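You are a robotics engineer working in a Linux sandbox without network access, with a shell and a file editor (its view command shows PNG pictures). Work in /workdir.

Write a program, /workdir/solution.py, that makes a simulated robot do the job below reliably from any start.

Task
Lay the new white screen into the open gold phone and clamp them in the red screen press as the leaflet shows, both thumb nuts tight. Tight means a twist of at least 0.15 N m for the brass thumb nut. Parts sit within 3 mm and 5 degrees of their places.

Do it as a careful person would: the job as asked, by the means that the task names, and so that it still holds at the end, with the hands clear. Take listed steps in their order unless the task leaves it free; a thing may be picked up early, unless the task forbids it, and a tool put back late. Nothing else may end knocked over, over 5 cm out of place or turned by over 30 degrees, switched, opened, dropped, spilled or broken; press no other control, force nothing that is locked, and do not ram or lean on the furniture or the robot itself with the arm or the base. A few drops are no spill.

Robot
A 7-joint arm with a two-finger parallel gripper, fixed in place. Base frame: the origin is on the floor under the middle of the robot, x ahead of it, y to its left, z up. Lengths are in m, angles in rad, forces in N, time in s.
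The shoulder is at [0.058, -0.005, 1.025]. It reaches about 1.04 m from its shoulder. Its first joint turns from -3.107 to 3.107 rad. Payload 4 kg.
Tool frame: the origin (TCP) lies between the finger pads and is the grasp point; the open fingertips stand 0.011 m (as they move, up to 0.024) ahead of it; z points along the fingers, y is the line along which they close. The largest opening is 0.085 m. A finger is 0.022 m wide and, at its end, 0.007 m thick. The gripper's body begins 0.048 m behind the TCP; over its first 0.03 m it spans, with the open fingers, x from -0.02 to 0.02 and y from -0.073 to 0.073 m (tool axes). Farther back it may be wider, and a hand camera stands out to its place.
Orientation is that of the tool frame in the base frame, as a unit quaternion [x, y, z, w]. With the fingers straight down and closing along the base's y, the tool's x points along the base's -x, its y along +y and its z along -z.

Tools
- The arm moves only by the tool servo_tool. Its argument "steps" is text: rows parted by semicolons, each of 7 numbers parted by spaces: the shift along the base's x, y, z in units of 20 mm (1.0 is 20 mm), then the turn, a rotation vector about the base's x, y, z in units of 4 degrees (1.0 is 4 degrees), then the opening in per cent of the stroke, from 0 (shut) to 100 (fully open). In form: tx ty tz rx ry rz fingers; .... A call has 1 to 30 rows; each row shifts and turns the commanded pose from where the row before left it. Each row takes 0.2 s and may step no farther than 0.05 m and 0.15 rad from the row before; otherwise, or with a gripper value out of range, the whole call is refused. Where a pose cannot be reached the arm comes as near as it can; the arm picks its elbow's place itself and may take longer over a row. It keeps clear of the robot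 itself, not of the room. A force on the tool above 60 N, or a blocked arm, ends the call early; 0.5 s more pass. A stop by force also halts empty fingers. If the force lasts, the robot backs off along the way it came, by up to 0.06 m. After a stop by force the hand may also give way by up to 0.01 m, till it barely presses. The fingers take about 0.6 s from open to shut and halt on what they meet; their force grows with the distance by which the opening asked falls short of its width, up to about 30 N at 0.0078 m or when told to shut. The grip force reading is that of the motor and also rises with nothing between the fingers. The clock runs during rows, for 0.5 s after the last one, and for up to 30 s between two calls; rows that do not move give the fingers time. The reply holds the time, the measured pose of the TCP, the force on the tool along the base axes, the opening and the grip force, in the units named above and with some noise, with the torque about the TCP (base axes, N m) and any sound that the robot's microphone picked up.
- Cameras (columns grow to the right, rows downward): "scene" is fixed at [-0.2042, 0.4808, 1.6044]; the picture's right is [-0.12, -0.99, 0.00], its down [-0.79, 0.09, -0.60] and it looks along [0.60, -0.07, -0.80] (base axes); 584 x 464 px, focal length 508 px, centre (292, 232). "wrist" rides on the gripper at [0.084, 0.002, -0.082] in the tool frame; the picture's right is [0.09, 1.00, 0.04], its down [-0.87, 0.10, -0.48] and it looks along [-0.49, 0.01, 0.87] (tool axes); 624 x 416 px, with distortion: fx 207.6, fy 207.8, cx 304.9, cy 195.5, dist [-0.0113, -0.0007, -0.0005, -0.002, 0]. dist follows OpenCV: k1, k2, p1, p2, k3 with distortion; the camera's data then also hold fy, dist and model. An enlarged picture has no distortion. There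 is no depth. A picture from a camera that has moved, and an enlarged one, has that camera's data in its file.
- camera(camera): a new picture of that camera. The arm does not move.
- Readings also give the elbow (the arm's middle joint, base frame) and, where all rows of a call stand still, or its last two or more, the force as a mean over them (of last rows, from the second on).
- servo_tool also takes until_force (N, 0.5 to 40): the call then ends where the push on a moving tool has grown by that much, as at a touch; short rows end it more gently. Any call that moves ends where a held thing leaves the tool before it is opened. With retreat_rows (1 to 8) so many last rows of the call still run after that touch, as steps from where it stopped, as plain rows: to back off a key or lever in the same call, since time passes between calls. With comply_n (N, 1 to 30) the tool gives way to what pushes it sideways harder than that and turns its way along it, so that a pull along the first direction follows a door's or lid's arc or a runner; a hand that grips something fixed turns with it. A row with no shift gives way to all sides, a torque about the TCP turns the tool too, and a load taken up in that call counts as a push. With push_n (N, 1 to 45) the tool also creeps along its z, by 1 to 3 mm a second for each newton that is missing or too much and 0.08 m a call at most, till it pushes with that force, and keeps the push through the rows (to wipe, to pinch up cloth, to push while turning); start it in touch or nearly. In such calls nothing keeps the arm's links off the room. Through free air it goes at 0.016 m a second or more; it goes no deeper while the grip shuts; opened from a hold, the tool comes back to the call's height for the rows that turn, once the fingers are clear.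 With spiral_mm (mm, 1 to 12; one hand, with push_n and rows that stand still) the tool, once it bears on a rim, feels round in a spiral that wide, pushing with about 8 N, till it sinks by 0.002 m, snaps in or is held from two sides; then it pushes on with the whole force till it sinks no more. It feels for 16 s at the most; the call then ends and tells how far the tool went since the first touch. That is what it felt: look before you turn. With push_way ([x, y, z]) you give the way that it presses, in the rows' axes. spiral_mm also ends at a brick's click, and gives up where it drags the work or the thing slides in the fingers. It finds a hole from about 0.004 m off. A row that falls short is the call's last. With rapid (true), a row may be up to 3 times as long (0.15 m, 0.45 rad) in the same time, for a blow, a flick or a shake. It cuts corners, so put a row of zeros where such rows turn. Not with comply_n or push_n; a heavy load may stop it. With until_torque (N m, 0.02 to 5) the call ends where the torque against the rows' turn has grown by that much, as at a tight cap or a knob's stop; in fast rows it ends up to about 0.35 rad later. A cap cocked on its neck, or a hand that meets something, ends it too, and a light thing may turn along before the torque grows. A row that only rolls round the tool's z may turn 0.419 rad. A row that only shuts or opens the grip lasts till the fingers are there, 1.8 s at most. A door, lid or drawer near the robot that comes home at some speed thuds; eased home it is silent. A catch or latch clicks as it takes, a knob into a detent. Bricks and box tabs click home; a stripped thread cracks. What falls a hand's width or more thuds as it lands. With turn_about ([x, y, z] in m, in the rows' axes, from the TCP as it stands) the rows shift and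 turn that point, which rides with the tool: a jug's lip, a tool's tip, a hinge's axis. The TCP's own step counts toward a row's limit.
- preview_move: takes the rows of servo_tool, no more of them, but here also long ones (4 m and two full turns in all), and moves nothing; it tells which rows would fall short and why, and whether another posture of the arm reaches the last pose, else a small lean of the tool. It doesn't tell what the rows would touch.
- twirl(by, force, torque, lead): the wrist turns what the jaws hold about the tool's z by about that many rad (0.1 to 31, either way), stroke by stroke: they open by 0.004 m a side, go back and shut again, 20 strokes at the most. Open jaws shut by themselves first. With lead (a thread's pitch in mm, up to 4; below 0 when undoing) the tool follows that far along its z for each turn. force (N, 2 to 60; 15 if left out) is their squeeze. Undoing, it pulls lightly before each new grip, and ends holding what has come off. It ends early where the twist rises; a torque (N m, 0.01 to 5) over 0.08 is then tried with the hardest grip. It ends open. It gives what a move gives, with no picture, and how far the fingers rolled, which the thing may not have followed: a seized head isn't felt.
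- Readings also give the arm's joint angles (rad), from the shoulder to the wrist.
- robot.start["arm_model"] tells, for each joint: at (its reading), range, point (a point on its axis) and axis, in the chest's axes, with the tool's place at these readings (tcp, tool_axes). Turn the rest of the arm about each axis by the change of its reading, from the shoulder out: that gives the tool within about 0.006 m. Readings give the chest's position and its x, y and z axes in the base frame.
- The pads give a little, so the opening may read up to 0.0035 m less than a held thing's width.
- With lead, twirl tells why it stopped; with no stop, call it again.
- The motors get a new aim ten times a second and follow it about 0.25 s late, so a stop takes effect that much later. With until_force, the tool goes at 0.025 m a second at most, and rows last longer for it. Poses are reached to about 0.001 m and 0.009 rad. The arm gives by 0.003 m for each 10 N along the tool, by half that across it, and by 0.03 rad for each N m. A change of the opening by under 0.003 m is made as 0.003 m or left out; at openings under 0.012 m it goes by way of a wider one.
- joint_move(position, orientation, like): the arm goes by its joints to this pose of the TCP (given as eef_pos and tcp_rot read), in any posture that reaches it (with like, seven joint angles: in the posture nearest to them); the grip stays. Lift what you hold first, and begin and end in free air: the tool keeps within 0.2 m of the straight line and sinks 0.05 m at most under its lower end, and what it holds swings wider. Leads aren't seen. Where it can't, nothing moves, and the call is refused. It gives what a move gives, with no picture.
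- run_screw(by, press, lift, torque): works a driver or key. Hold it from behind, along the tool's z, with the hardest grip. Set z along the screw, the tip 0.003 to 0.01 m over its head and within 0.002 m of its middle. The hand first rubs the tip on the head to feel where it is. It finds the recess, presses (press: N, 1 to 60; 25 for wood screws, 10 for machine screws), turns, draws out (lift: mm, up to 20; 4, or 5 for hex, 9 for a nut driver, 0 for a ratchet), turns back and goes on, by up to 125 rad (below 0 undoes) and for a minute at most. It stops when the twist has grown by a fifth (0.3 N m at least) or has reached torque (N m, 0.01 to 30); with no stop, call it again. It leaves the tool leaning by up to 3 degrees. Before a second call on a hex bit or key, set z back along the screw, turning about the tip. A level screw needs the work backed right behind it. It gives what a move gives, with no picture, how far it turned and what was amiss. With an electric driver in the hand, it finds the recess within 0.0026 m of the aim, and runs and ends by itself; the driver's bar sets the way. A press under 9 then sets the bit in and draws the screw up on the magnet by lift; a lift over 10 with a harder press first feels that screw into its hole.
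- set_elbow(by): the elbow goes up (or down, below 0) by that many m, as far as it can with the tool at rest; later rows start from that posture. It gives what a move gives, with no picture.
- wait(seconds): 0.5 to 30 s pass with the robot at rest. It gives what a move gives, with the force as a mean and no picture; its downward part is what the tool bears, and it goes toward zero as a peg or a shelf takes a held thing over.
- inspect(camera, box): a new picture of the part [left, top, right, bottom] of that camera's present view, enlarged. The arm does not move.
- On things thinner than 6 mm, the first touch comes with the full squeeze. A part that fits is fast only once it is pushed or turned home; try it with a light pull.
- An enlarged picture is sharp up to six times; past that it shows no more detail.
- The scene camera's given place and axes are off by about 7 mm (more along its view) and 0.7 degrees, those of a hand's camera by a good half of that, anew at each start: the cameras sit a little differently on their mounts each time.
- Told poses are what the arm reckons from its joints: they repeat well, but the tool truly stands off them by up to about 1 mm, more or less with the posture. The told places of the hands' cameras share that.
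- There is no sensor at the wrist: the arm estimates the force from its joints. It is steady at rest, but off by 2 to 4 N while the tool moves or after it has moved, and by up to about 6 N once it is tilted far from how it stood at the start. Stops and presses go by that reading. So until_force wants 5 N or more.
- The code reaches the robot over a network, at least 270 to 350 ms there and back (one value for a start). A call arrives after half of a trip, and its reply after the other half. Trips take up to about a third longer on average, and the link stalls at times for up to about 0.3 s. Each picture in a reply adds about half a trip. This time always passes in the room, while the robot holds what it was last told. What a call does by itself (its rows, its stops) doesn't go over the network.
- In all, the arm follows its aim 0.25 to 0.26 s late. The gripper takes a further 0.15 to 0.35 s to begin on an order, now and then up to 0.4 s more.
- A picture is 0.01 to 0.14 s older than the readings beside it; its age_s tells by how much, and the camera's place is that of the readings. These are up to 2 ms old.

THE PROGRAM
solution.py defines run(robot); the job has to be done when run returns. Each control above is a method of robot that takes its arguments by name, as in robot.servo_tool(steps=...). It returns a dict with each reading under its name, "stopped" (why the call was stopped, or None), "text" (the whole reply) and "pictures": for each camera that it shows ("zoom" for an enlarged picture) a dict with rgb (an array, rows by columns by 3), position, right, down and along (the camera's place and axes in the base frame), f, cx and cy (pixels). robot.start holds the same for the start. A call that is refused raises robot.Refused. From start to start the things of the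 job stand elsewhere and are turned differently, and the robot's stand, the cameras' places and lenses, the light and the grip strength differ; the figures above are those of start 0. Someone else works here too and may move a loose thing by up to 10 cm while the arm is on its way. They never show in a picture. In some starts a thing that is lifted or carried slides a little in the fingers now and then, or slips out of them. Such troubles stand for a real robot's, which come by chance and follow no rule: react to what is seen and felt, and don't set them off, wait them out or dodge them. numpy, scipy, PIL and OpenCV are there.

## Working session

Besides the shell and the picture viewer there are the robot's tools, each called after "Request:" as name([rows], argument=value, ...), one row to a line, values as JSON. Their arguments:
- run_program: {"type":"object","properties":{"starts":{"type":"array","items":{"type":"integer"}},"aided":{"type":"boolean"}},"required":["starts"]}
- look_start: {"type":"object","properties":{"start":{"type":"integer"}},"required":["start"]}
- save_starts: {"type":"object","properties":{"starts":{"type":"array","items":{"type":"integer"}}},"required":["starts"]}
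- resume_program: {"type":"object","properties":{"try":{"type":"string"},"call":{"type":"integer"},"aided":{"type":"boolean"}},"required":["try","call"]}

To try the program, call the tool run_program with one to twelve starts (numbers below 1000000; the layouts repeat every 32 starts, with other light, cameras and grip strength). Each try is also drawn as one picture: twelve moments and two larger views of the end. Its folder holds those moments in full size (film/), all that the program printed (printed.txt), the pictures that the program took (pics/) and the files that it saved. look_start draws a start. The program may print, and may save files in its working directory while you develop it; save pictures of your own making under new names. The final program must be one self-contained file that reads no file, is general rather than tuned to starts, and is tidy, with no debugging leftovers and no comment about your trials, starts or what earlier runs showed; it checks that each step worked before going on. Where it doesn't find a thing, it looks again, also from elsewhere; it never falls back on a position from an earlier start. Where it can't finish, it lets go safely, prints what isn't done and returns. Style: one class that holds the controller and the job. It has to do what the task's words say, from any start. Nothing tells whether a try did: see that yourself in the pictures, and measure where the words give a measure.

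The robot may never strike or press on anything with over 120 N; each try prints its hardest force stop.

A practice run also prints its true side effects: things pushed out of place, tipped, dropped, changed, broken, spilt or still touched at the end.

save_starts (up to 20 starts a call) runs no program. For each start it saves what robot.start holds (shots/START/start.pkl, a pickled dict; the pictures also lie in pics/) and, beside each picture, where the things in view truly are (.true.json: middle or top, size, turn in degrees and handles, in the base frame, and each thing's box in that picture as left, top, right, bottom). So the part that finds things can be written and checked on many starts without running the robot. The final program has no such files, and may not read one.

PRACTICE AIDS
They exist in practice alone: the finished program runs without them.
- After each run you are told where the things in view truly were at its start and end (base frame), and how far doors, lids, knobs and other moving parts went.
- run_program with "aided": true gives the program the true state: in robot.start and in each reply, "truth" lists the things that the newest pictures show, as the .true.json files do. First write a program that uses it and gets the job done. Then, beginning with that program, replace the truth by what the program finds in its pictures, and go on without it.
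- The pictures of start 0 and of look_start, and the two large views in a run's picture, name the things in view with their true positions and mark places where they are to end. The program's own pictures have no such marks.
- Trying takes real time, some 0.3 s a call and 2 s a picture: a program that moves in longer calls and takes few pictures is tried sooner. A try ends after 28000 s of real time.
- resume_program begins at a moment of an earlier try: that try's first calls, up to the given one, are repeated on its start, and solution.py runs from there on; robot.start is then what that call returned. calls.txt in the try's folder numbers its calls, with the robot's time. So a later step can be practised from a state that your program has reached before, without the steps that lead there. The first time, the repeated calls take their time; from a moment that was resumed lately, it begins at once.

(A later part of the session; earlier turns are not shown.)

```bash
cd /workdir; sed -n 661,940p dev/p4_job.py; cat dev/p9_debug.py dev/x0.py dev/x1.py
```

```text
        self.rise(self.over_studs(part, item.pose) + 0.005 if self.on_stud(item) else 0.018)
        self.measure_held()

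    def over_studs(self, part, frame):
        """How far a part has to be lifted from this pose to be above the studs."""
        return (self.studs()[0] - frame)[2, 3] + part.size[2]

    def release(self):
        """Opens the fingers and draws the hand back."""
        width = scaled(self.held.part.kind, self.scale).size[1] if self.held else self.reading['width']
        self.held = None
        self.set_fingers(width + 0.012)
        self.move(self.aim @ pose(z=-0.025), pace=0.01)

    def tool_for(self, place):
        """The tool pose that puts the held part at the place."""
        return place @ inverse(self.held.pose)

    def bring(self, place, height):
        """Carries the part to that height over its place. Returns the place, turned as suits the arm."""
        places = alike(self.held.part, place)
        tools = [self.tool_for(each) for each in places]
        room = self.gaps([pose(z=height) @ tool for tool in tools], self.opening + 0.02).min(axis=0)
        costs = [self.strain(tool) + 0.2 * abs(self.bearing(tool)[3] - self.bearing(self.tool)[3]) for tool in tools]
        place = places[np.argmin(costs + np.maximum(0, 8 * MM - room) / MM)]
        self.travel(self.tool_for(pose(z=height) @ place))
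        for _ in range(3):
            before = self.held.pose
            if not self.measure_held():
                raise RuntimeError('it cannot be made out in the fingers')
            self.move(self.tool_for(pose(z=height) @ place))
            if deviation(self.held.part, self.held.pose, before)[0] < 0.7 * MM:
                break
        return place

    def rub(self, radius):
        """Circles with the part under light pressure, so that it slips off a rim or a chamfer."""
        middle = pose(z=-1.5 * MM) @ self.aim
        self.follow([shift @ middle for shift in circle(radius)])

    def lower(self, place):
        """Lowers the part by touch to the place. A nut stops where its thread begins."""
        slack = (2.6 if self.held.part.kind == 'nut' else 1.3) * MM
        for radius in (0.9 * MM, 1.4 * MM, 2 * MM, None):
            self.feel(self.tool_for(pose(z=-0.003) @ place))
            if not radius or (self.tool @ self.held.pose - place)[2, 3] < slack:
                break
            self.rub(radius)

    def insert(self, place, entry):
        """Lowers the part from that height. If one end stays up, it tries again toward the other end."""
        for _ in range(4):
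            self.move(self.tool_for(pose(z=entry) @ place), pace=0.01)
            self.lower(place)
            self.measure_held()
            lies = self.tool @ self.held.pose
            if carried(lies, bounds(self.held.part.size))[:, 2].max() < place[2, 3] + 2 * MM:
                return
            downhill = lies[:2, 2] / max(np.linalg.norm(lies[:2, 2]), 0.5 * DEG)
            place = pose(*0.7 * MM * downhill) @ place
        raise RuntimeError('it does not go down into its place')

    def put(self, x, z):
        """Lays the held part at this place on the press and lets go."""
        part, place = self.held.part, self.on_press(x, z)
        on_stud, self.expected[part.kind] = part.round or part.kind == 'bar', place
        place = self.bring(place, self.over_studs(part, place) + 0.015 if on_stud else 0.027)
        place_on_press = inverse(self.press) @ place
        self.check_press(place)
        place = self.press @ place_on_press
        # The fingertips come down first if the part has slid up in them, and beside the thin screen.
        depth = -carried(inverse(self.held.pose), fingers(self.reading['width'])[0])[:, 2].min()
        short = depth - 1 * MM if part.kind == 'screen' else max(0, depth - part.depth)
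        if on_stud:
            self.insert(pose(z=self.over_studs(part, place) - 0.005) @ place, 0.008)
            # A washer is not pressed down, as that would tip the bar.
            self.lower(pose(z=short + 0.003 * (part.kind == 'washer')) @ place)
        else:
            self.insert(pose(z=short) @ place, 0.007)
        self.release()

    def turn_over(self, nut):
        """Sets an upturned nut on a free spot of the mat and turns it there: onto its edge, and then upright."""
        _, width, height = nut.part.size
        lift = pose(z=0.02)

        def grip(at, z, lean):
            held_by_corner = pose(0.0075, 0, fingertip(width) - 0.0035) @ FINGERS_DOWN
            return at @ pose(z=z, lean=(0, lean * DEG, 0)) @ held_by_corner

        grid = product(np.arange(-0.28, 0.29, 0.04), (-0.055, 0), (0,), np.arange(12) * 30 * DEG)
        spots = [self.bench @ MAT[0] @ pose(*numbers) for numbers in grid]
        costs = sum(self.hindrance([grip(at, z, lean) for at in spots], opening) for z, lean, opening in
                    ((height, -55, width + 0.02), (width, -30, width), (height / 2, 0, 0.01),
                     (width / 2, 35, width + 0.02)))
        at = spots[np.argmin(costs + [3 * apart(each, nut.pose) for each in spots])]
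        self.pick(nut, self.plan_grasp(nut))
        self.expected['nut'] = at @ pose(z=height)
        self.lower(self.bring(at @ pose(z=height), 0.02))
        self.release()
        for z in (height / 2, width / 2):
            self.move(lift @ grip(at, z, -55))
            self.feel(grip(at, z, -55))
            self.close_on(nut.part)
            self.move(lift @ self.aim, lift @ grip(at, width / 2, 35))
            self.feel(grip(at, height, 35))
            self.release()

    def let_go(self):
        """Frees the hand. What it holds stays on its stud, goes back where it was found, or else straight down."""
        if self.held and not self.on_stud(self.in_hand()):
            with suppress(RuntimeError, self.robot.Refused):
                self.expected[self.held.part.kind] = self.held.home
                self.rise(0.01)
                self.bring(self.held.home, 0.02)
        with suppress(RuntimeError, self.robot.Refused):
            if self.held:
                self.feel(pose(z=(self.bench - self.aim)[2, 3]) @ self.aim)
        with suppress(RuntimeError, self.robot.Refused):
            self.release()

    # --------------------------------------------------------------------------------------- steps

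    def lies_true(self, item, leeway=1.0):
        """Whether the part lies in the next place on the press."""
        place = self.on_press(*PLAN[len(self.laid)][1:])
        _, angle = deviation(item.part, item.pose, place)
        errors = apart(item.pose, place), abs(item.pose - place)[2, 3], angle
        limits = 1.9 * MM, 3 * MM, (3.5 if self.on_stud(item) else 2.2) * DEG
        return max(np.divide(errors, limits)) < leeway and not item.part.upturned

    def look_again(self, kind):
        """Measures a part that has just been left in its place."""
        item, _ = self.measure(self.last_known(kind))
        if not item:
            raise RuntimeError('it is not in its place')
        self.expected[kind] = item.pose
        return item

    def bed_in(self, screen):
        """Slides the screen onto the phone's middle and circles with it, so that it sinks into the frame."""
        phone, self.opening = self.laid[-1].pose, 0.012
        lies = upright(screen.pose)
        wanted = pose(*phone[:2, 3], lies[2, 3], yaw_of(lies) + wrapped(yaw_of(phone) - yaw_of(lies), np.pi))
        tools = [twin @ pose(z=fingertip(self.opening)) @ FINGERS_DOWN for twin in alike(screen.part, lies)]
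        tool = max(tools, key=lambda each: each[:3, 0] @ self.tool[:3, 0])
        self.move(pose(z=0.01) @ tool)
        self.stroke(tool, [shift @ wanted @ inverse(lies) for shift in [pose(), *circle(1 * MM)]])

    def doubt_stack(self):
        """Notes that the loose layers on the press may have been knocked, if the hand is near them."""
        if self.laid and not self.on_stud(self.laid[-1]) and apart(self.tool, self.press) < 0.14:
            self.stack_in_doubt = True

    def touches_stack(self, item):
        top = self.laid[-1]
        return gap_to(top.pose, top.part.size, carried(item.pose, filled(bounds(item.part.size), 15))).min() < 6 * MM

    def check_stack(self):
        """Holds the part aside and makes sure that the one laid last has not been knocked out of its place."""
        turn = yaw_of(inverse(self.press) @ self.tool @ self.held.pose)
        self.travel(self.tool_for(self.on_press(0, PLAN[len(self.laid)][2]) @ pose(0, -0.08, 0.02, turn)))
        top = self.laid.pop()
        seen, _ = self.measure(top)
        if not seen or not self.lies_true(seen):
            self.expected[top.part.kind] = (seen or top).pose
            raise RuntimeError(f'the {top.part.name} under it has to be looked at again')
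        self.laid.append(seen)

    def made_ready(self, item):
        """Frees a part or turns it over until it lies so that it can be taken."""
        for _ in range(5):
            if not self.can_take(item):
                self.work_free(item)
            elif item.part.upturned:
                self.turn_over(item)
            else:
                break
            item = self.approach(item.part.kind)
        if item.part.upturned:
            raise RuntimeError('it lies upside down')
        return item

    def lay_next(self):
        """Fetches the next part, lays it in its place and checks how it lies."""
        kind, x, z = PLAN[len(self.laid)]
        item, leeway = self.approach(kind), 2.5 if kind == 'screen' else 1.0
        if self.stack_in_doubt and self.laid and not self.touches_stack(item):
            # The step before is taken up again, so that the hand does not work beside a knocked stack.
            top = self.laid.pop()
            self.expected = {top.part.kind: top.pose}
            self.loose.append(item)
            return
        if not self.lies_true(item, leeway):
            item = self.made_ready(item)
            self.pick(item, self.plan_grasp(item))
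            if self.stack_in_doubt and self.laid:
                self.check_stack()
            self.put(x, z)
            item = self.look_again(kind)
        if kind == 'screen' and self.lies_true(item, leeway):
            self.bed_in(item)
            item = self.look_again(kind)
        if not self.lies_true(item):
            raise RuntimeError('it does not lie true')
        self.laid.append(item)
        del self.expected[kind]
        self.stack_in_doubt = False

    def gap_under(self, nut):
        """How far a nut still stands above its washer."""
        return (nut.pose - self.on_press(0, NUT_SEAT))[2, 3]

    def turn_nut(self, nut, angle, squeeze, twist):
        """Screws a nut on by that angle at the most. Tells whether it came tight."""
        part = nut.part
        stud = min(self.studs(), key=lambda each: apart(each, nut.pose))
        height = (nut.pose - stud)[2, 3] - part.depth + fingertip(part.size[1])
        grasp = stud @ pose(z=height, yaw=150 * DEG) @ FINGERS_DOWN
        self.opening = part.size[1] + 0.014
        self.travel(grasp @ pose(z=-0.025))
        self.check_press(stud)
        self.move(grasp, pace=0.01)
        reply = self.robot.twirl(by=float(angle), force=squeeze, torque=twist, lead=PITCH)
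        self.note(reply)
        self.release()
        expected = pose(z=-reply['fingers rolled'] / (2 * np.pi) * PITCH * MM) @ nut.pose
        seen = sighting([self.look_at(part, expected, 0.012)], part, expected)
        if seen.share < 0.6 or apart(seen.pose, stud) > 4 * MM:
            raise RuntimeError('a nut cannot be made out on its stud')
        nut.pose = seen.pose
        stop = reply['stopped'] or ''
        slipping = re.search(r'at about ([\d.]+) N m', stop)
        tight = 'torque asked for' in stop or bool(slipping) and float(slipping[1]) >= LEAST_TWIST
        return tight and self.gap_under(nut) < 2.5 * MM

    def tighten(self):
        """Runs both nuts down and then tightens them in turn, so that the bar stays level."""
        nuts, tight_in_a_row = self.laid[-2:], 0
        for nut in nuts[::-1] * 5:
            turns = (self.gap_under(nut) / MM - 0.8) / PITCH
            if turns > 0.5:
                self.turn_nut(nut, min(2 * np.pi * turns, 16), LIGHT_GRIP, TWIST)
        # Weak fingers slip round a tight nut before they reach the full twist.
        for twist, nut in product([TWIST] * 6 + [LEAST_TWIST] * 4, nuts):
            tight_in_a_row = tight_in_a_row + 1 if self.turn_nut(nut, np.pi, FIRM_GRIP, twist) else 0
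            if tight_in_a_row == 4:
                self.tight = True
                return
        raise RuntimeError('they do not come tight')

    def steps_left(self):
        """What is still to do, in words and as a method."""
        steps = [('measuring the screen press', self.measure_press)] * (not self.calibrated)
        steps += [('finding the screen press again', self.find_press_again)] * self.press_moved
        for kind, x, _ in PLAN[len(self.laid):]:
            side = '' if not x else 'left ' if x < 0 else 'right '
            steps.append((f"laying the {side}{SHAPES[kind]['name']}", self.lay_next))
        return steps + [('tightening the thumb nuts', self.tighten)] * (not self.tight)

    def run(self):
        failed = []
        while self.steps_left() and failed.count(self.steps_left()[0][0]) < TRIES:
            words, step = self.steps_left()[0]
            try:
                step()
            except (RuntimeError, ValueError, cv2.error, self.robot.Refused) as trouble:
                print(f'Trouble in {words}: {trouble}.')
                failed.append(words)
                self.doubt_stack()
                self.let_go()
        with suppress(RuntimeError, self.robot.Refused):
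            self.rise(0.1)
        left = ', '.join(words for words, _ in self.steps_left())
        print(f'Not done: {left}.' if left else 'Done: all parts are in the press and both nuts are tight.')


def run(robot):
    Job(robot).run()


# ======================================================================= development appendix
import pickle as _pk, traceback as _tb, time as _time
np.set_printoptions(suppress=True, precision=1, linewidth=200)
_F=[None]; _V=[]; _N=[0]; _T={}; _TR=[]
def _log(*a):
    print(f'[{_N[0]}]',*a,file=_F[0],flush=True)
def _s(F): return as_step(F)*[1e3,1e3,1e3,57.3,57.3,57.3]
def _rel(j,F):
    L=inverse(j.press)@F; l=lean_of(L[:3,2]); return np.r_[L[:3,3]*1e3,l[:2]/DEG,yaw_of(pose(lean=-l)@L)/DEG]
class _R:
    def __init__(s,r): s.r=r; s.start=r.start; s.Refused=r.Refused
    def __getattr__(s,n):
        def f(**k):
            o=getattr(s.r,n)(**k); _N[0]+=1
            if o.get('truth'): _TR.append((_N[0],n,o['truth']))
            if 'eef_pos' in o:
                print(f"      .{_N[0]} {n} {({a:b for a,b in k.items() if a!='steps'}) or ''} t{o['clock']} p{np.array(o['eef_pos'])*1e3} F{o['wrist_force']} M{o['moment']} w{o['width']*1e3:.1f} g{o['grip_force']} j7 {o['joint angles']}",file=_F[0])
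                extra=[l for l in o['text'].split('\n') if l.split(':')[0] not in('clock','eef_pos','tcp_rot','wrist_force','moment','width','grip_force','joint angles','elbow','chest position','chest axes',"joints allow a turn about the tool's z of")]
                if (o['stopped'] and 'as much as was asked' not in o['stopped']) or n!='servo_tool' or 'sound' in o['text'] or 'heard' in o['text']: _log('   >',' / '.join(extra).replace("the force on the tool changed by as much as was asked; the commanded pose now lies on the row's line, as far along as the tool got",'force')[:500],'|',o['stopped'] if n!='servo_tool' else '')
            return o
        return f
def _wrap(name,after):
    orig=getattr(Job,name)
    def f(j,*a,**k):
        if name in('lay_next','tighten','put','let_go','shove','work_free','turn_over'): _T[_N[0]]=_pk.dumps({a:b for a,b in vars(j).items() if a not in('robot','reading')}); _log('--',name,PLAN[len(j.laid)][0] if name=='lay_next' else '') if name!='put' else 0
        try: o=orig(j,*a,**k)
        except Exception as e:
            if not getattr(e,'seen',0): _log('FAIL',name,e if isinstance(e,RuntimeError) else _tb.format_exc()); e.seen=1
            raise
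        t=after(j,o,*a,**k)
        if t is not None: _log(name,*t)
        return o
    setattr(Job,name,f)
def _keep(j,v,*a,**k):
    _V.append(dict(n=_N[0],rgb=v.rgb.astype(np.uint8),pose=v.pose.copy(),f=v.f,centre=v.centre,free=v.free,press=j.press,scale=j.scale,tool=j.tool,w=j.reading['width'],fits=[]))
def _it(j,i):
    if i is None: return 'None'
    kd='upturned_'*i.part.upturned+i.part.kind; _V[-1]['fits'].append((kd,i.pose)); return f'{kd} {_rel(j,i.pose)} q{i.share:.2f}'
def _held(j,o):
    F=j.tool@j.held.pose; _V[-1]['fits'].append((j.held.part.kind,F)); v=SimpleNamespace(**_V[-1]); v.rgb=v.rgb.astype(np.float32)
    L=inverse(pose(z=fingertip(j.reading['width']))@FINGERS_DOWN)@j.held.pose; l=lean_of(L[:3,2])
    return j.held.part.kind,np.r_[L[:3,3]*1e3,l[:2]/DEG,yaw_of(pose(lean=-l)@L)/DEG],f"q{sighting([v],j.held.part,F).share:.2f} w{j.reading['width']*1e3:.1f}/{j.held.part.size[1]*1e3:.1f}"
_wrap('look',_keep)
_wrap('measure_press',lambda j,o:([_rel(j,b)[:2] for b in j.bottles],_s(j.correction),j.press[:3,3]*1e3,round(yaw_of(j.press)/DEG,2),round(j.scale,4)))
_wrap('adjust',lambda j,o,m:([round(float(np.mean(abs(x.error)<3*x.slack)),2) for x in m],) if len(m)==6 else None)
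def _cp(j,o,place):
    v=SimpleNamespace(**_V[-1]); v.rgb=v.rgb.astype(np.float32); part=scaled('press',j.scale)
    F,_=fit([v],part.outline,v.press,(0.01,0.01,1e-6,1e-6,1e-6,0.05),5*MM); _V[-1]['fits'].append(('press',F))
    return _rel(SimpleNamespace(press=v.press),F)[[0,1,5]],f'd{apart(F@inverse(v.press)@place,place)*1e3:.1f}',[round(float(fit([v],part.outline[part.outline[:,a]!=0],F,[.001]*6,MM)[1]),2) for a in (3,4)],'MOVED'*(not np.allclose(v.press,j.press))
_wrap('check_press',_cp)
def _tn(j,o,nut,*a): _V[-1]['fits'].append(('nut',nut.pose)); return _rel(j,nut.pose),f'gap {j.gap_under(nut)*1e3:.1f}',o
_wrap('turn_nut',_tn)
_wrap('survey',lambda j,o,*a,**k:(a,*['\n        '+_it(j,i) for i in j.loose]))
_wrap('measure',lambda j,o,*a,**k:(_it(j,o[0]),))
_wrap('measure_held',_held)
_wrap('feel',lambda j,o,*a,**k:(_rel(j,j.tool@j.held.pose),o,j.reading['wrist_force']) if j.held else None)
_wrap('rub',lambda j,o,*a,**k:(_rel(j,j.tool@j.held.pose),j.reading['wrist_force']))
def _ps(j,o,tool,moves): return _rel(j,tool@pose(z=fingertip(0))@FINGERS_DOWN),'by',j.press[:3,:3].T@(moves[-1]@tool-tool)[:3,3]*1e3
_wrap('push',_ps); _wrap('stroke',_ps)
for _n in ('lay_next','approach','work_free','shove','turn_over','pick','put','tighten','let_go','travel','move'): _wrap(_n,lambda *a,**k:None)
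def run(robot):
    _F[0]=open('dbg.txt','w'); t0=_time.process_time(); j=Job(_R(robot))
    try: j.run()
    except Exception: _log(_tb.format_exc()); print(_tb.format_exc()[-90:])
    if 'truth' in robot.start:
        for c in ('scene','wrist'): j.robot.camera(camera=c)
        _pk.dump(_TR,open('truth.pkl','wb'))
    _log('END',j.reading['clock'],'cpu',round(_time.process_time()-t0)); _F[0].close(); _pk.dump(_V,open('views.pkl','wb')); _T[_N[0]]=_pk.dumps({a:b for a,b in vars(j).items() if a not in('robot','reading')}); _pk.dump(_T,open('states.pkl','wb'))
def _load(j,name,n): vars(j).update(_pk.loads(_pk.load(open(f'/workdir/runs/{name}/states.pkl','rb'))[n])); _N[0]=n
_wrap('sight_press',lambda j,o,*a:(a,o,j.press[:3,3]*1e3,round(yaw_of(j.press)/DEG,2)))
_init=Job.__init__
def _i(j,r):
    if 'wrist' not in r.start['pictures']: r.start['pictures']['wrist']=r.r.camera(camera='wrist')['pictures']['wrist']
    if 'eef_pos' not in r.start: r.start.update({k:v for k,v in r.r.wait(seconds=.5).items() if k!='pictures'})
    _init(j,r)
Job.__init__=_i
_run0=Job.run
def _x(j):
    _load(j,'047_start106',308); j.aim=j.tool; j.press_moved=True; j.let_go(); _run0(j)
Job.run=_x
```

```bash
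cd /workdir; cat dev/p1_geo.py dev/p2_parts.py
```

```text
"""Lays the new screen into the open phone and clamps both in the screen press.

The hand camera is calibrated on the press. Every part is then found by its outline, measured again in
the fingers, laid in its place by touch and looked at once more before the next one is fetched.

Poses are 4 x 4 matrices. A part's frame has its origin in the middle of its top face, x along its
length and z up. The press's frame lies on its base, x to the right and y toward the leaflet.
"""
import re
from contextlib import suppress
from itertools import product
from types import SimpleNamespace

import cv2
import numpy as np
from scipy import fft, ndimage
from scipy.optimize import least_squares
from scipy.spatial.transform import Rotation

MM = 0.001
DEG = np.pi / 180
UP = np.array([0.0, 0.0, 1.0])
FINGERS_DOWN = np.diag([1.0, -1.0, -1.0, 1.0])


# ---------------------------------------------------------------------------------------- geometry

def pose(x=0.0, y=0.0, z=0.0, yaw=0.0, lean=(0.0, 0.0, 0.0)):
    """The pose at a place, turned about z by yaw and then by the rotation vector lean."""
    out = np.eye(4)
    out[:3, :3] = cv2.Rodrigues(np.array(lean, float))[0] @ cv2.Rodrigues(UP * yaw)[0]
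    out[:3, 3] = x, y, z
    return out


def inverse(frame):
    return np.linalg.inv(frame)


def carried(frame, points):
    """Points given in a frame, in the axes in which that frame is given."""
    return np.asarray(points, float) @ frame[:3, :3].T + frame[:3, 3]


def as_step(frame):
    """A pose as six numbers: its shift and its rotation vector."""
    return np.r_[frame[:3, 3], Rotation.from_matrix(frame[:3, :3]).as_rotvec()]


def from_step(step):
    return pose(*step[:3], lean=step[3:6])


def yaw_of(frame):
    return np.arctan2(frame[1, 0], frame[0, 0])


def tilt_of(frame):
    return np.arccos(np.clip(frame[2, 2], -1, 1))


def upright(frame):
    """The same pose without its lean."""
    return pose(*frame[:3, 3], yaw_of(frame))


def lean_of(axis):
    """The rotation vector that takes the vertical to this axis by the shortest way."""
    about = np.cross(UP, axis)
    return about / max(np.linalg.norm(about), 1e-9) * np.arccos(np.clip(axis[2], -1, 1))


def wrapped(angle, period=2 * np.pi):
    return (angle + period / 2) % period - period / 2


def apart(a, b):
    """The level distance between two poses."""
    return np.linalg.norm(a[:2, 3] - b[:2, 3])


def close_to(a, b, distance, angle=np.pi):
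    step = as_step(inverse(a) @ b)
    return np.linalg.norm(step[:3]) <= distance and np.linalg.norm(step[3:]) <= angle


def circle(radius):
    """Shifts that lead round a level circle and back to its middle."""
    return [pose(radius * np.cos(turn), radius * np.sin(turn)) for turn in np.arange(14) * 36 * DEG] + [pose()]


def corners(low, high):
    return np.array([[x, y, z] for x in (low[0], high[0]) for y in (low[1], high[1]) for z in (low[2], high[2])])


# ------------------------------------------------------------------------------- shapes of the parts

# How the colour inside an edge differs from that outside it; ANY takes every change of colour.
ANY, LIGHT, DARK = (0, 0, 0), (0.58, 0.58, 0.58), (-0.58, -0.58, -0.58)
RED, GREEN, BLUE, YELLOW = (0.8, -0.6, 0), (-0.6, 0.8, 0), (-0.6, 0, 0.8), (0.3, 0.6, -0.7)
STEEL, LIT_BLUE, SHADED_BLUE = (-0.2, 0.7, 0.7), (0.15, 0.45, 0.88), (-0.65, -0.2, 0.73)
# The angles from which an edge shows, from straight above it toward the side that its wall faces.
ALWAYS, FACING, AVERTED = (-90, 90), (0, 90), (-90, 0)


def edge(start, end, z, colour, shows=ALWAYS, spacing=2.0):
    """Points along a level edge that has the inside on its left: place, outward normal, colour, shows."""
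    start, end = np.array(start, float), np.array(end, float)
    length = np.linalg.norm(end - start)
    count = max(1, round(length / spacing))
    along = (end - start) / length
    return np.array([[*(start + (end - start) * (i + 0.5) / count), z, along[1], -along[0], 0, *colour, *shows]
                     for i in range(count)])


def rails(length, width, z, colour, shows=ALWAYS, x=0.0):
    """The long sides of a rectangle."""
    a, b = length / 2, width / 2
    return np.vstack([edge((x - a, -b), (x + a, -b), z, colour, shows, 3.0),
                      edge((x + a, b), (x - a, b), z, colour, shows, 3.0)])


def ends(length, width, z, colour, shows=ALWAYS, x=0.0):
    """The short sides of a rectangle."""
    a, b = length / 2, width / 2
    return np.vstack([edge((x + a, -b), (x + a, b), z, colour, shows, 1.5),
                      edge((x - a, b), (x - a, -b), z, colour, shows, 1.5)])


def oblong(length, width, corner, z, colour, shows=ALWAYS, x=0.0, gap=0.0):
    """The straight stretches of a rectangle with rounded corners, and with a gap in its long sides."""
    points = np.vstack([rails(length - 2 * corner, width, z, colour, shows, x),
                        ends(length, width - 2 * corner, z, colour, shows, x)])
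    return points[abs(points[:, 0]) >= gap / 2]


def ring(across, z, colour, shows=ALWAYS, x=0.0, sides=24):
    """A regular polygon, given its width across the flats."""
    turns = (np.arange(sides + 1) + 0.5) * 2 * np.pi / sides
    points = np.c_[np.cos(turns), np.sin(turns)] * across / 2 / np.cos(np.pi / sides) + (x, 0)
    return np.vstack([edge(a, b, z, colour, shows, 3.0) for a, b in zip(points, points[1:])])


def hollow(points):
    """The same edge as the rim of a hole or a pocket."""
    return points * (1, 1, 1, -1, -1, -1, 1, 1, 1, 1, 1)


def shape(name, size, depth, symmetry, colour, outline, detail=()):
    """A part in mm. The outline finds it, the detail helps to place it, and it is gripped down to depth."""
    return dict(name=name, size=size, depth=depth, symmetry=symmetry * DEG, colour=colour,
                outline=np.vstack(outline), edges=np.vstack([*outline, *detail]))


STUD_X, STUD_TOP = 86.3, 64.0
SHAPES = dict(
    press=shape('screen press', (200, 94.6, 14), 0, 180, 'red',
                [oblong(200, 94.6, 3, -0.3, RED, AVERTED), oblong(200, 94.6, 3, -9.5, RED, FACING)],
                [oblong(144.55, 69.8, 4, 3.8, STEEL, gap=100),
                 hollow(oblong(138, 63.5, 4, 2.3, STEEL, FACING, gap=100)),
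                 hollow(oblong(140.3, 65.4, 4, 3.7, STEEL, AVERTED, gap=100)),
                 ring(6.3, STUD_TOP, LIGHT, x=-STUD_X), ring(6.3, STUD_TOP, LIGHT, x=STUD_X)]),
    mould=shape('silicone mould', (136.8, 62.2, 10.2), 10.3, 180, 'green',
                [rails(38, 62.2, 0, GREEN, x=-44), rails(38, 62.2, 0, GREEN, x=44), rails(40, 62.2, -4, GREEN),
                 ends(129, 54, 0, GREEN, (-90, -43)), ends(136.7, 54, -4, GREEN, (-43, 0)),
                 ends(136.7, 54, -6, GREEN, FACING)]),
    phone=shape('gold phone', (124.4, 57.2, 7.4), 6.0, 360, 'framed',
                [rails(108, 57.2, -0.3, ANY), oblong(64.7, 41.7, 2, -0.8, DARK, x=-10.4),
                 oblong(29.2, 45.9, 4, -0.8, DARK, x=40.85), oblong(10.3, 42, 3, -0.8, DARK, x=-51.25)]),
    screen=shape('new screen', (120.8, 53.6, 2.7), 5.0, 180, 'framed',
                 [oblong(120.8, 53.6, 7, 0, LIGHT), oblong(100.6, 49.2, 1, 0, DARK)]),
    pad=shape('foam pad', (124.5, 57.1, 8.3), 7.4, 180, 'blue',
              [oblong(124.5, 57.1, 7, -0.4, BLUE, (-90, 3)), oblong(124.5, 57.1, 7, -8.3, SHADED_BLUE, (3, 90))],
              [oblong(124.5, 57.1, 7, 0, LIT_BLUE, (3, 90))]),
    plate=shape('pressure plate', (128.7, 59, 6.3), 6.5, 180, 'silver', [oblong(128.7, 59, 6, -0.6, ANY)]),
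    bar=shape('cross bar', (199.6, 25.2, 8.4), 6.9, 180, 'yellow',
              [oblong(199.6, 25.2, 2, 0, YELLOW), ring(9.7, 0, DARK, x=-STUD_X), ring(9.7, 0, DARK, x=STUD_X)]),
    washer=shape('washer', (23.1, 23.1, 5.2), 5.2, 15, 'white',
                 [ring(23.1, 0, ANY, (-90, 12), sides=36), ring(23.1, -5.2, ANY, (12, 90), sides=36),
                  ring(9.5, 0, ANY)], [ring(23.1, 0, ANY, (12, 90))]),
    nut=shape('thumb nut', (28.4, 28.4, 14.7), 7.5, 30, 'brass',
              [ring(28.4, 0, ANY, sides=12), ring(28.4, -9.8, ANY, (12, 90), sides=12), ring(9, 0, ANY)]),
    upturned_nut=shape('thumb nut', (28.4, 28.4, 9.8), 7.5, 30, 'brass',
                       [ring(28.4, 0, ANY, (-55, 90), sides=12), ring(28.4, -9.8, ANY, (12, 90), sides=12),
                        ring(9, 4.9, ANY)], [ring(16.6, 4.9, ANY, (8, 90))]),
    cap=shape('bottle cap', (37.3, 37.3, 16), 0, 15, 'blue',
              [ring(37.3, 0, BLUE, AVERTED), ring(37.3, -16, BLUE, FACING)]),
)


def scaled(key, scale, squashed=1.0):
    """The part of this shape in metres, for a kit of the given scale and squashed to this share of its width."""
    kind = key.split('_')[-1]
    part = SimpleNamespace(kind=kind, upturned=key != kind, round=kind in ('washer', 'nut', 'cap'), **SHAPES[key])
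    unit = np.r_[np.array([1, squashed, 1]) * scale * MM, np.ones(8)]
    part.size, part.depth = part.size * unit[:3], part.depth * scale * MM
    part.outline, part.edges = part.outline * unit, part.edges * unit
    return part


def guises(kind, scale):
    """The shapes in which a part of this kind may be found."""
    return [scaled(key, scale) for key in SHAPES if key.endswith(kind)]


def bounds(size, margin=0.0):
    """The corners of a part of this size."""
    return corners(-size * (0.5, 0.5, 1) - margin, size * (0.5, 0.5, 0) + margin)


def gap_to(frame, size, points):
    """How far the points lie outside a box, which is given like a part. Below zero they lie inside."""
    beyond = abs(carried(inverse(frame), points) + UP * size[2] / 2) - np.asarray(size) / 2
    return np.linalg.norm(np.maximum(beyond, 0), axis=-1) + np.minimum(beyond.max(axis=-1), 0)


def alike(part, frame):
    """The poses in which the part lies just as it does in this one."""
    return [frame @ pose(yaw=turn) for turn in np.arange(0, 2 * np.pi - 1e-6, part.symmetry)]


def deviation(part, frame, wanted):
    """How far and by what angle a part is from a wanted pose."""
    angle = min(np.linalg.norm(as_step(inverse(wanted) @ twin)[3:]) for twin in alike(part, frame))
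    return np.linalg.norm((frame - wanted)[:3, 3]), tilt_of(inverse(wanted) @ frame) if part.round else angle


# ------------------------------------------------------------------------------- shape of the gripper

WIDEST = 0.0858


def fingertip(opening):
    """How far the fingertips stand ahead of the TCP at this opening."""
    return np.sqrt(0.0565 ** 2 - (opening / 2 - 0.006) ** 2) - 0.0321


def fingers(opening, margin=0.0):
    """The fingers and their linkage as convex bodies in the tool's frame."""
    tip, inner = fingertip(opening) + margin, opening / 2 - margin
    outer, side = opening / 2 + 0.007 + margin, 0.011 + margin
    pad = corners((-side, inner, tip - 0.007), (side, outer, tip))
    finger = corners((-side, inner, tip - 0.036), (side, outer + 0.006, tip - 0.006))
    knuckle = corners((-side - 0.003, inner, tip - 0.05), (side + 0.003, outer + 0.008, tip - 0.034))
    knuckle[[2, 6], 1] += 0.018
    linkage = corners((-side - 0.009, 0, -0.085), (side + 0.009, outer + 0.026, tip - 0.05))
    linkage[[2, 6], 1], linkage[[1, 5], 1] = 0.073, inner
    return [piece * (1, way, 1) for piece in (pad, finger, knuckle, linkage) for way in (-1, 1)]


def wrist(lens):
    """The gripper's body, the camera with its bracket and the wrist's lug as bodies in the tool's frame."""
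    return [corners((-0.042, -0.04, -0.2), (0.037, 0.04, -0.085)),
            corners((-0.045, -0.02, -0.04), (0.01, 0.02, 0.002)) + lens,
            corners((0.03, -0.046, -0.172), (0.067, 0.046, -0.147))]


def rough_grasps(part, frame):
    """Tool poses that take a part from straight above and anywhere along its length."""
    tools, width, depth = [], part.size[1], min(part.size[2] - 0.5 * MM, 5 * MM)
    for share in (0,) if part.round else np.linspace(-0.45, 0.45, 9):
        for yaw in range(0, 360, 45 if part.round else 180):
            at = frame @ pose(share * part.size[0], 0, -depth, yaw * DEG)
            lower_side = at[2, 3] - abs(at[2, 1]) * width / 2
            tools.append(pose(*at[:2, 3], lower_side + fingertip(width), yaw_of(at)) @ FINGERS_DOWN)
    return tools


def filled(body, count=5):
    """A grid of points through a body that is given by its eight corners."""
    blend = np.linspace((1, 0), (0, 1), count)
    return np.einsum('ai,bj,ck,ijkn->abcn', blend, blend, blend, body.reshape(2, 2, 2, 3)).reshape(-1, 3)
```

```bash
cd /workdir; cat dev/p3_vision.py; cat dev/ed.py dev/off.py dev/show.py dev/lg.sh dev/nuts.sh dev/brief.sh dev/fails.sh
```

```text
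# ------------------------------------------------------------------------------------------ vision

FLAT = (0.01, 0.01, 1e-6, 1e-6, 1e-6, 0.05)  # the freedom of a thing that can only slide on the bench


def camera_pose(picture):
    axes = np.stack([picture['right'], picture['down'], picture['along']], axis=1)
    return pose(*picture['position'], lean=Rotation.from_matrix(axes).as_rotvec())


def view_of(picture, correction):
    """A picture with its camera. The mask 'free' is cleared where something is known to be in the way."""
    rgb = np.asarray(picture['rgb'], np.float32)
    return SimpleNamespace(rgb=rgb, pose=camera_pose(picture) @ correction, f=picture['f'],
                           centre=np.array([picture['cx'] - 0.5, picture['cy']]),
                           free=np.ones(rgb.shape[:2], np.uint8))


def project(view, points):
    local = (points - view.pose[:3, 3]) @ view.pose[:3, :3]
    return local[..., :2] / np.maximum(local[..., 2:], 5 * MM) * view.f + view.centre


def sample(image, pixels):
    pixels = np.clip(pixels, -9, 9999).astype(np.float32)
    rows = pixels.reshape(len(pixels), -1, 2)
    return cv2.remap(image, rows, None, cv2.INTER_LINEAR).reshape(pixels.shape[:-1] + image.shape[2:])


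def in_sight(view, pixels):
    inside = ((pixels > 2) & (pixels < np.array(view.free.shape[::-1]) - 3)).all(axis=-1)
    return inside & (sample(view.free, pixels) > 0)


def hide(view, points):
    """Marks what lies behind the convex body with these corners as not seen."""
    points = filled(points, 9)
    ahead = points[carried(inverse(view.pose), points)[:, 2] > 5 * MM]
    if len(ahead):
        cv2.fillConvexPoly(view.free, cv2.convexHull(np.clip(project(view, ahead), -30000, 30000).astype(np.int32)), 0)


def showing(view, edges, frame):
    """Those of a part's edge points that the part itself does not hide."""
    to_eye = carried(inverse(frame), view.pose[:3, 3]) - edges[:, :3]
    angle = np.arctan2((to_eye * edges[:, 3:6]).sum(axis=1), abs(to_eye[:, 2])) / DEG
    return edges[(angle >= edges[:, 9]) & (angle <= edges[:, 10])]


def search(view, part, middle, reach, turns, cell, count=8):
    """The best places for the part's outline in the level plane through middle, as (score, pose).

    The picture is redrawn on that plane, and the directions of its edges are matched with the outline
    in each of the given turns. reach is how far from middle the part may lie, along middle's x and y.
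    """
    half = np.ceil((np.array(reach) + 0.6 * np.hypot(*part.size[:2]) + 8 * MM) / cell).astype(int)
    xs, ys = np.meshgrid(np.arange(-half[0], half[0] + 1) * cell, np.arange(-half[1], half[1] + 1) * cell)
    pixels = project(view, carried(middle, np.dstack([xs, ys, 0 * xs])))
    eye = carried(inverse(middle), view.pose[:3, 3])
    smooth = cv2.GaussianBlur(view.rgb, (0, 0), max(0.4, 0.5 * cell * view.f / np.linalg.norm(eye)))
    plane = cv2.GaussianBlur(np.log(sample(smooth, pixels) + 15), (0, 0), 0.8)
    slope = (cv2.Sobel(plane, cv2.CV_32F, 1, 0) + 1j * cv2.Sobel(plane, cv2.CV_32F, 0, 1)) / 8
    field = (slope ** 2).sum(axis=2) / ((abs(slope) ** 2).sum(axis=2) + 0.03 ** 2)
    field *= ndimage.binary_erosion(in_sight(view, pixels), iterations=2)
    padded = [fft.next_fast_len(n) for n in field.shape]
    spectrum = fft.fft2(field, padded)
    best, which = np.full(field.shape, -1.0), np.zeros(field.shape, int)
    for index, turn in enumerate(turns):
        points = showing(view, part.outline, middle @ turn)
        pair = [carried(turn, points[:, :3] + shift * np.cross(UP, points[:, 3:6])) for shift in (0, 0.1 * MM)]
        at, beside = [eye + (end - eye) * eye[2] / (eye[2] - end[:, 2:]) for end in pair]
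        normal = (beside - at)[:, 1] - 1j * (beside - at)[:, 0]
        stencil = np.zeros(padded, np.complex64)
        cells = np.round(at[:, 1::-1] / cell).astype(int) % padded
        np.add.at(stencil, tuple(cells.T), (normal / abs(normal)) ** 2 / len(points))
        score = fft.ifft2(spectrum * fft.fft2(stencil).conj()).real[:field.shape[0], :field.shape[1]]
        which[score > best] = index
        best = np.maximum(best, score)
    best[(abs(xs) > reach[0]) | (abs(ys) > reach[1])] = -1
    found = []
    for _ in range(count):
        peak = np.unravel_index(best.argmax(), best.shape)
        if best[peak] < 0.3:
            break
        found.append((best[peak], middle @ pose(xs[peak], ys[peak]) @ turns[which[peak]]))
        best[np.hypot(xs - xs[peak], ys - ys[peak]) < 4 * cell] = -1
    return found


def match_edges(view, edges, frame, reach):
    """Looks across each edge point of a part, as far as reach, for the edge in the picture."""
    edges = showing(view, edges, frame)
    at = project(view, carried(frame, edges[:, :3]))
    seen = in_sight(view, at)
    if seen.sum() < 6:
        return None
    edges, at = edges[seen], at[seen]
    points = carried(frame, edges[:, :3])
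    along = project(view, points + 0.1 * MM * np.cross(UP, edges[:, 3:6]) @ frame[:3, :3].T) - at
    along /= np.linalg.norm(along, axis=1, keepdims=True)
    normal = along[:, ::-1] * (-1, 1)
    per_metre = view.f / carried(inverse(view.pose), points)[:, 2]
    span = np.clip(reach * per_metre, 2.0, 60.0)
    steps = np.arange(-np.ceil(span.max()) - 3, np.ceil(span.max()) + 3.1, 0.5)
    line = at[:, None] + steps[:, None] * normal[:, None]
    profile = sum(sample(view.rgb, line + side * along[:, None]) for side in (-2, -1, 0, 1, 2)) / 5
    fall = -2 * ndimage.gaussian_filter1d(profile, 1.6, axis=1, order=1, mode='nearest')
    colour = edges[:, None, 6:9]
    strength = np.where(colour.any(axis=2), (fall * colour).sum(axis=2), np.linalg.norm(fall, axis=2))
    inside = np.roll(profile, 5, axis=1)
    own = (inside * colour).sum(axis=2) >= np.minimum(colour.sum(axis=2), 0.2) * np.linalg.norm(inside, axis=2)
    peaks = (strength == ndimage.maximum_filter1d(strength, 5, axis=1)) & own & in_sight(view, line)
    merit = np.sqrt(np.maximum(strength, 0)) * peaks * np.maximum(1 - (steps / span[:, None] / 1.3) ** 2, 0)
    rows, pick = np.arange(len(at)), np.clip(merit.argmax(axis=1), 1, len(steps) - 2)
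    before, peak, after = (strength[rows, pick + i] for i in (-1, 0, 1))
    offset = steps[pick] + np.clip(0.25 * (after - before) / np.maximum(2 * peak - before - after, 1e-6), -0.5, 0.5)
    weight = np.clip((peak - 1.0) / 3.0, 0, 1) * (merit[rows, pick] > 0)
    return SimpleNamespace(view=view, points=edges[:, :3], pixels=at + offset[:, None] * normal, normal=normal,
                           weight=weight, span=span, slack=np.maximum(0.8, 0.25 * MM * per_metre),
                           share=seen.mean())


def misfit(match, frame):
    """How many pixels each matched edge lies from where the pose puts it."""
    return ((project(match.view, carried(frame, match.points)) - match.pixels) * match.normal).sum(axis=1)


def fit(views, edges, guess, freedom, reach=2.5 * MM):
    """The pose near the guess at which the edges lie on those in the views, and the share that does.

    freedom tells how far each of the pose's six numbers may be from the guess.
    """
    step = np.zeros(6)
    for shrink in (1.0, 0.7, 0.45, 0.3, 0.2):
        matches = [match_edges(view, edges, guess @ from_step(step), reach * shrink) for view in views]
        matches = [match for match in matches if match]
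        if not matches:
            return guess, 0.0

        def errors(at, matches=matches):
            frame = guess @ from_step(at)
            return np.concatenate([misfit(match, frame) for match in matches])

        weight = np.concatenate([match.weight for match in matches])
        span = np.concatenate([match.span for match in matches])
        error = errors(step)
        slopes = np.stack([(errors(step + nudge) - error) / 1e-5 for nudge in np.eye(6) * 1e-5], axis=1)
        for _ in range(4):
            weighted = slopes.T * weight / (1 + (error / (0.3 * span)) ** 2) / span ** 2
            stiffness = 1 / np.square(freedom)
            step = step - np.linalg.solve(weighted @ slopes + np.diag(stiffness), weighted @ error + stiffness * step)
            error = errors(step)
    good = (abs(error) < np.concatenate([match.slack for match in matches])) & (weight > 0.2)
    return guess @ from_step(step), good.mean() * min(1.0, 2 * max(match.share for match in matches))


def looks_like(view, part, frame):
    """Whether the face in this pose has the part's colours."""
    length, width = part.size[:2] / MM
    if part.round:
        rim = inner = ring(0.7 * width, 0, ANY)
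    elif part.kind == 'screen':
        rim = ends(0.89 * length, 0.7 * width, 0, ANY)
        inner = rim * np.where(np.arange(11) == 0, np.resize((0.1, 0.45, 0.8), (len(rim), 1)), 1)
    else:
        shares = 0.85 if part.kind == 'phone' else 0.96, 0.8 if part.kind == 'press' else 0.5
        rim, inner = (rails(0.7 * length, share * width, 0, ANY) for share in shares)
    pixels = project(view, carried(frame, np.stack([rim, inner])[..., :3] * MM))
    seen = in_sight(view, pixels).all(axis=0)
    if seen.mean() < 0.3:
        return False
    rim, inner = sample(view.rgb, pixels)[:, seen] + 1
    red, green, blue = inner.T
    even = inner.sum(axis=1) > 0.7 * rim.sum(axis=1)
    pale = (inner.min(axis=1) > 0.6 * inner.max(axis=1)) & (green > 1.4 * np.percentile(view.rgb[::6, ::6, 1], 5))
    tests = dict(red=red > 1.6 * np.maximum(green, blue), green=(green > 1.25 * red) & (green > 1.05 * blue),
                 blue=(blue > 1.35 * red) & (blue > 1.05 * green), yellow=(red > 1.5 * blue) & (green > 1.3 * blue),
                 brass=(np.minimum(red, green) > 1.2 * blue) | (green > 0.85 * view.rgb[..., 1].max()),
                 framed=~even, silver=even & pale, white=pale)
    return tests[part.colour].mean() > (0.4 if part.kind == 'screen' else 0.6)


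def attitudes(part, askew=False):
    """Sets of ways in which a part may lie: as it was laid out, or askew as after a fall."""
    step = 15 * DEG if part.round else (0.008 if askew else 0.004) / part.size[0]
    level = [pose(yaw=yaw) for yaw in np.arange(0, part.symmetry, step)]
    if part.round:
        tilts = (25, 42, 60, 75, 90) if askew else (25, 42) if part.kind == 'nut' else ()
        return [level] + [[pose(yaw=yaw * DEG) @ pose(lean=(tilt * DEG, 0, 0)) for yaw in range(0, 360, 15)]
                          for tilt in tilts]
    leans = [(roll * DEG, pitch * DEG, 0) for roll in range(-48, 49, 16) for pitch in range(-42, 43, 14)]
    return [[turn @ pose(lean=lean) for turn in level] for lean in leans] if askew else [level]


def sighting(views, part, guess, reach=2.5 * MM):
    """The part fitted to the views: its pose, and the share of its edges that bear the pose out."""
    give = 0.012 / part.size[0]
    starts = [guess @ pose(yaw=yaw * DEG) for yaw in ((0, 10, 20) if part.kind == 'nut' else (0,))]
    fits = [fit(views, part.edges, start, (0.03, 0.03, 0.03, give, give, 2 * give), reach) for start in starts]
    frame, share = max(fits, key=lambda result: result[1])
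    return SimpleNamespace(part=part, pose=frame, share=share * looks_like(views[-1], part, frame))


def slant(view, frame):
    """The angle between the normal of a part's top and its line of sight."""
    eye = carried(inverse(frame), view.pose[:3, 3])
    return np.arccos(eye[2] / np.linalg.norm(eye))


def spot(view, part, middle, reach, turn_sets, count):
    """Sightings of the part near middle, best first."""
    cell = (0.9 if part.round else 1.6 if len(turn_sets) < 10 else 2.5) * MM
    rough = [frame for turns in turn_sets for _, frame in search(view, part, middle, reach, turns, cell, count)]
    found = [sighting([view], part, frame, 2 * cell) for frame in rough if looks_like(view, part, frame)]
    clear = [each for each in found if each.share > 0.6 and slant(view, each.pose) < 72 * DEG]
    return sorted(clear, key=lambda each: -each.share)


def blocks_in(view, plane):
    """The pink blocks on which the parts are laid out, as boxes with their tops in the level plane."""
    red, green, blue = cv2.split(cv2.GaussianBlur(view.rgb, (0, 0), 1))
    pink = (red > 1.25 * green) & (red < 2 * green) & (blue > 0.87 * green) & (green > np.percentile(green, 15))
    mask = cv2.morphologyEx(pink * view.free, cv2.MORPH_OPEN, np.ones((7, 7)))
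    eye, blocks = inverse(plane) @ view.pose, []
    for contour in cv2.findContours(mask, cv2.RETR_LIST, cv2.CHAIN_APPROX_SIMPLE)[0]:
        rays = np.c_[(contour[:, 0] - view.centre) / view.f, np.ones(len(contour))] @ eye[:3, :3].T
        middle, size, turn = cv2.minAreaRect((eye[:2, 3] - rays[:, :2] * eye[2, 3] / rays[:, 2:]).astype(np.float32))
        if 0.008 < min(size) < 0.045:
            blocks.append((plane @ pose(*middle, yaw=turn * DEG), (*size, 0.02)))
    return blocks
class Ed:
    def __init__(s,f): s.f=f'/workdir/dev/{f}.py'; s.s=open(s.f).read()
    def rep(s,a,b):
        assert s.s.count(a)==1,(s.s.count(a),a); s.s=s.s.replace(a,b); s.save()
    def cut(s,a,b,new=''):
        i=s.s.index(a); j=s.s.index(b,i+1) if b else len(s.s); s.s=s.s[:i]+new+s.s[j:]; s.save()
    def save(s): open(s.f,'w').write(s.s)
import sys; sys.path.insert(0,'/workdir/dev')
from util import *
exec(compile(open('/workdir/dev/p4_job.py').read(),'p4','exec'))
import time
def job(run,n):
    j=Job.__new__(Job); vars(j).update(dict(blocks=[],expected={},tried=[],unreached=[],upper_arm=.4208,forearm=.3144)); vars(j).update(pickle.loads(pickle.load(open(f'runs/{run}/states.pkl','rb'))[n]))
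    b=j.bearing(j.aim); j.reading={'eef_pos':j.aim[:3,3],'tcp_rot':Rotation.from_matrix(j.aim[:3,:3]).as_quat(),'joint angles':[0]*6+[b[3]-j.azimuth(j.aim)],'width':j.opening}
    return j
def rel(j,F):
    L=inverse(j.press)@F; l=lean_of(L[:3,2]); return np.r_[L[:3,3]*1e3,l[:2]/DEG,yaw_of(pose(lean=-l)@L)/DEG].round().astype(int)
def views(run):
    out={}
    for d in pickle.load(open(f'runs/{run}/views.pkl','rb')): out[d['n']]=SimpleNamespace(**d)
    return out
def fl(v): v.rgb=v.rgb.astype(np.float32); return v
import sys; sys.path.insert(0,'/workdir/dev')
from util import *
ims=[]
for a in sys.argv[1:]:
    if 'start' in a: V=pickle.load(open(glob.glob(f'runs/{a}/views.pkl')[-1],'rb')); continue
    for d in V:
        if str(d['n'])!=a: continue
        v=SimpleNamespace(**d); v.rgb=v.rgb.astype(np.float32); im=overlay(v,None,None)
        for kind,F in d['fits'] if 'raw' not in sys.argv else []:
            uv=(project(v,carried(F,showing(v,scaled(kind,v.scale).edges,F)[:,:3]))+.5)*2-.5
            for p in uv: cv2.circle(im,tuple(int(x) for x in np.clip(p*16,-1e6,1e6)),28,(255,0,255),-1,cv2.LINE_AA,4)
        cv2.putText(im,str(d['n']),(10,40),0,1.3,(255,255,0),3); ims.append(im)
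mont(ims,n=min(len(ims),2 if len(ims) in(2,4) else 3),size=(936,621) if len(ims)==1 else (624,414) if len(ims) in(2,4) else (500,332))
#!/bin/bash
# lg.sh RUN FROM TO [raw]
awk -v a=$2 -v b=$3 -v raw=$4 '{ if (match($0,/^\[[0-9]+\]/)) n=substr($0,2,RLENGTH-2)+0; else if (match($0,/^      \.[0-9]+/)) {n=substr($0,8,RLENGTH-7)+0; if(!raw) next}; if(n>=a&&n<=b) print }' /workdir/runs/$1/dbg.txt | sed -e 's/; the commanded pose.*//; s/servo_tool//; s/ M\[[^]]*\]//; s/ j7.*//; s/  */ /g' | grep -v 'check_press\|-- let_go' | cut -c1-170
#!/bin/bash
for d in /workdir/runs/$1_*; do echo ${d##*start} $(grep -m1 measure_press $d/dbg.txt | awk '{print $NF}') $(grep -B1 'measure_held nut' $d/dbg.txt | grep -o ' g[0-9.]*' | head -1) $(grep -c turn_nut $d/dbg.txt) $(grep 'fingers rolled' $d/dbg.txt | tail -7 | sed 's/.*rolled: \([0-9.]*\) . strokes: \([0-9]*\).*| \(.\).*/\1:\2\3/') gaps $(grep turn_nut $d/dbg.txt | tail -2 | awk '{print $(NF-1)}'); done
#!/bin/bash
# brief.sh RUN : last measure before each action, failures, shoves
awk '/^\[[0-9]+\] measure /{m=$0; c++; next} /DROP|FAIL|] push|stroke|turn_over|survey|END|Trace|Error|MOVED|heard|sound/{if(m)print m" x"c; m="";c=0; if($0!~/slipped/||!d)print; d=($0~/DROP/)||(d&&$0!~/slipped/); next} /measure_held|-- /{if(m)print m" x"c; m="";c=0}' /workdir/runs/$1/dbg.txt | sed -e 's/; the commanded pose.*//; s/  */ /g; s/\[ /[/g; s/\([0-9]\)\.[0-9]\? *\([] ]\)/\1\2/g; s/measure //; s/survey (None,)/S/' | grep -v "> " | cut -c1-110 | paste -sd' ' | sed 's/ \(\[[0-9]*\] DROP\)/\n\1/g'
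#!/bin/bash
# fails.sh RUN BEFORE AFTER COUNT
for n in $(grep FAIL /workdir/runs/$1/dbg.txt | sed 's/\[\([0-9]*\)\].*/\1/' | head -$4); do echo "== $1 $n"; /workdir/dev/lg.sh $1 $((n-$2)) $((n+$3)) | grep -v '^ '; done
```

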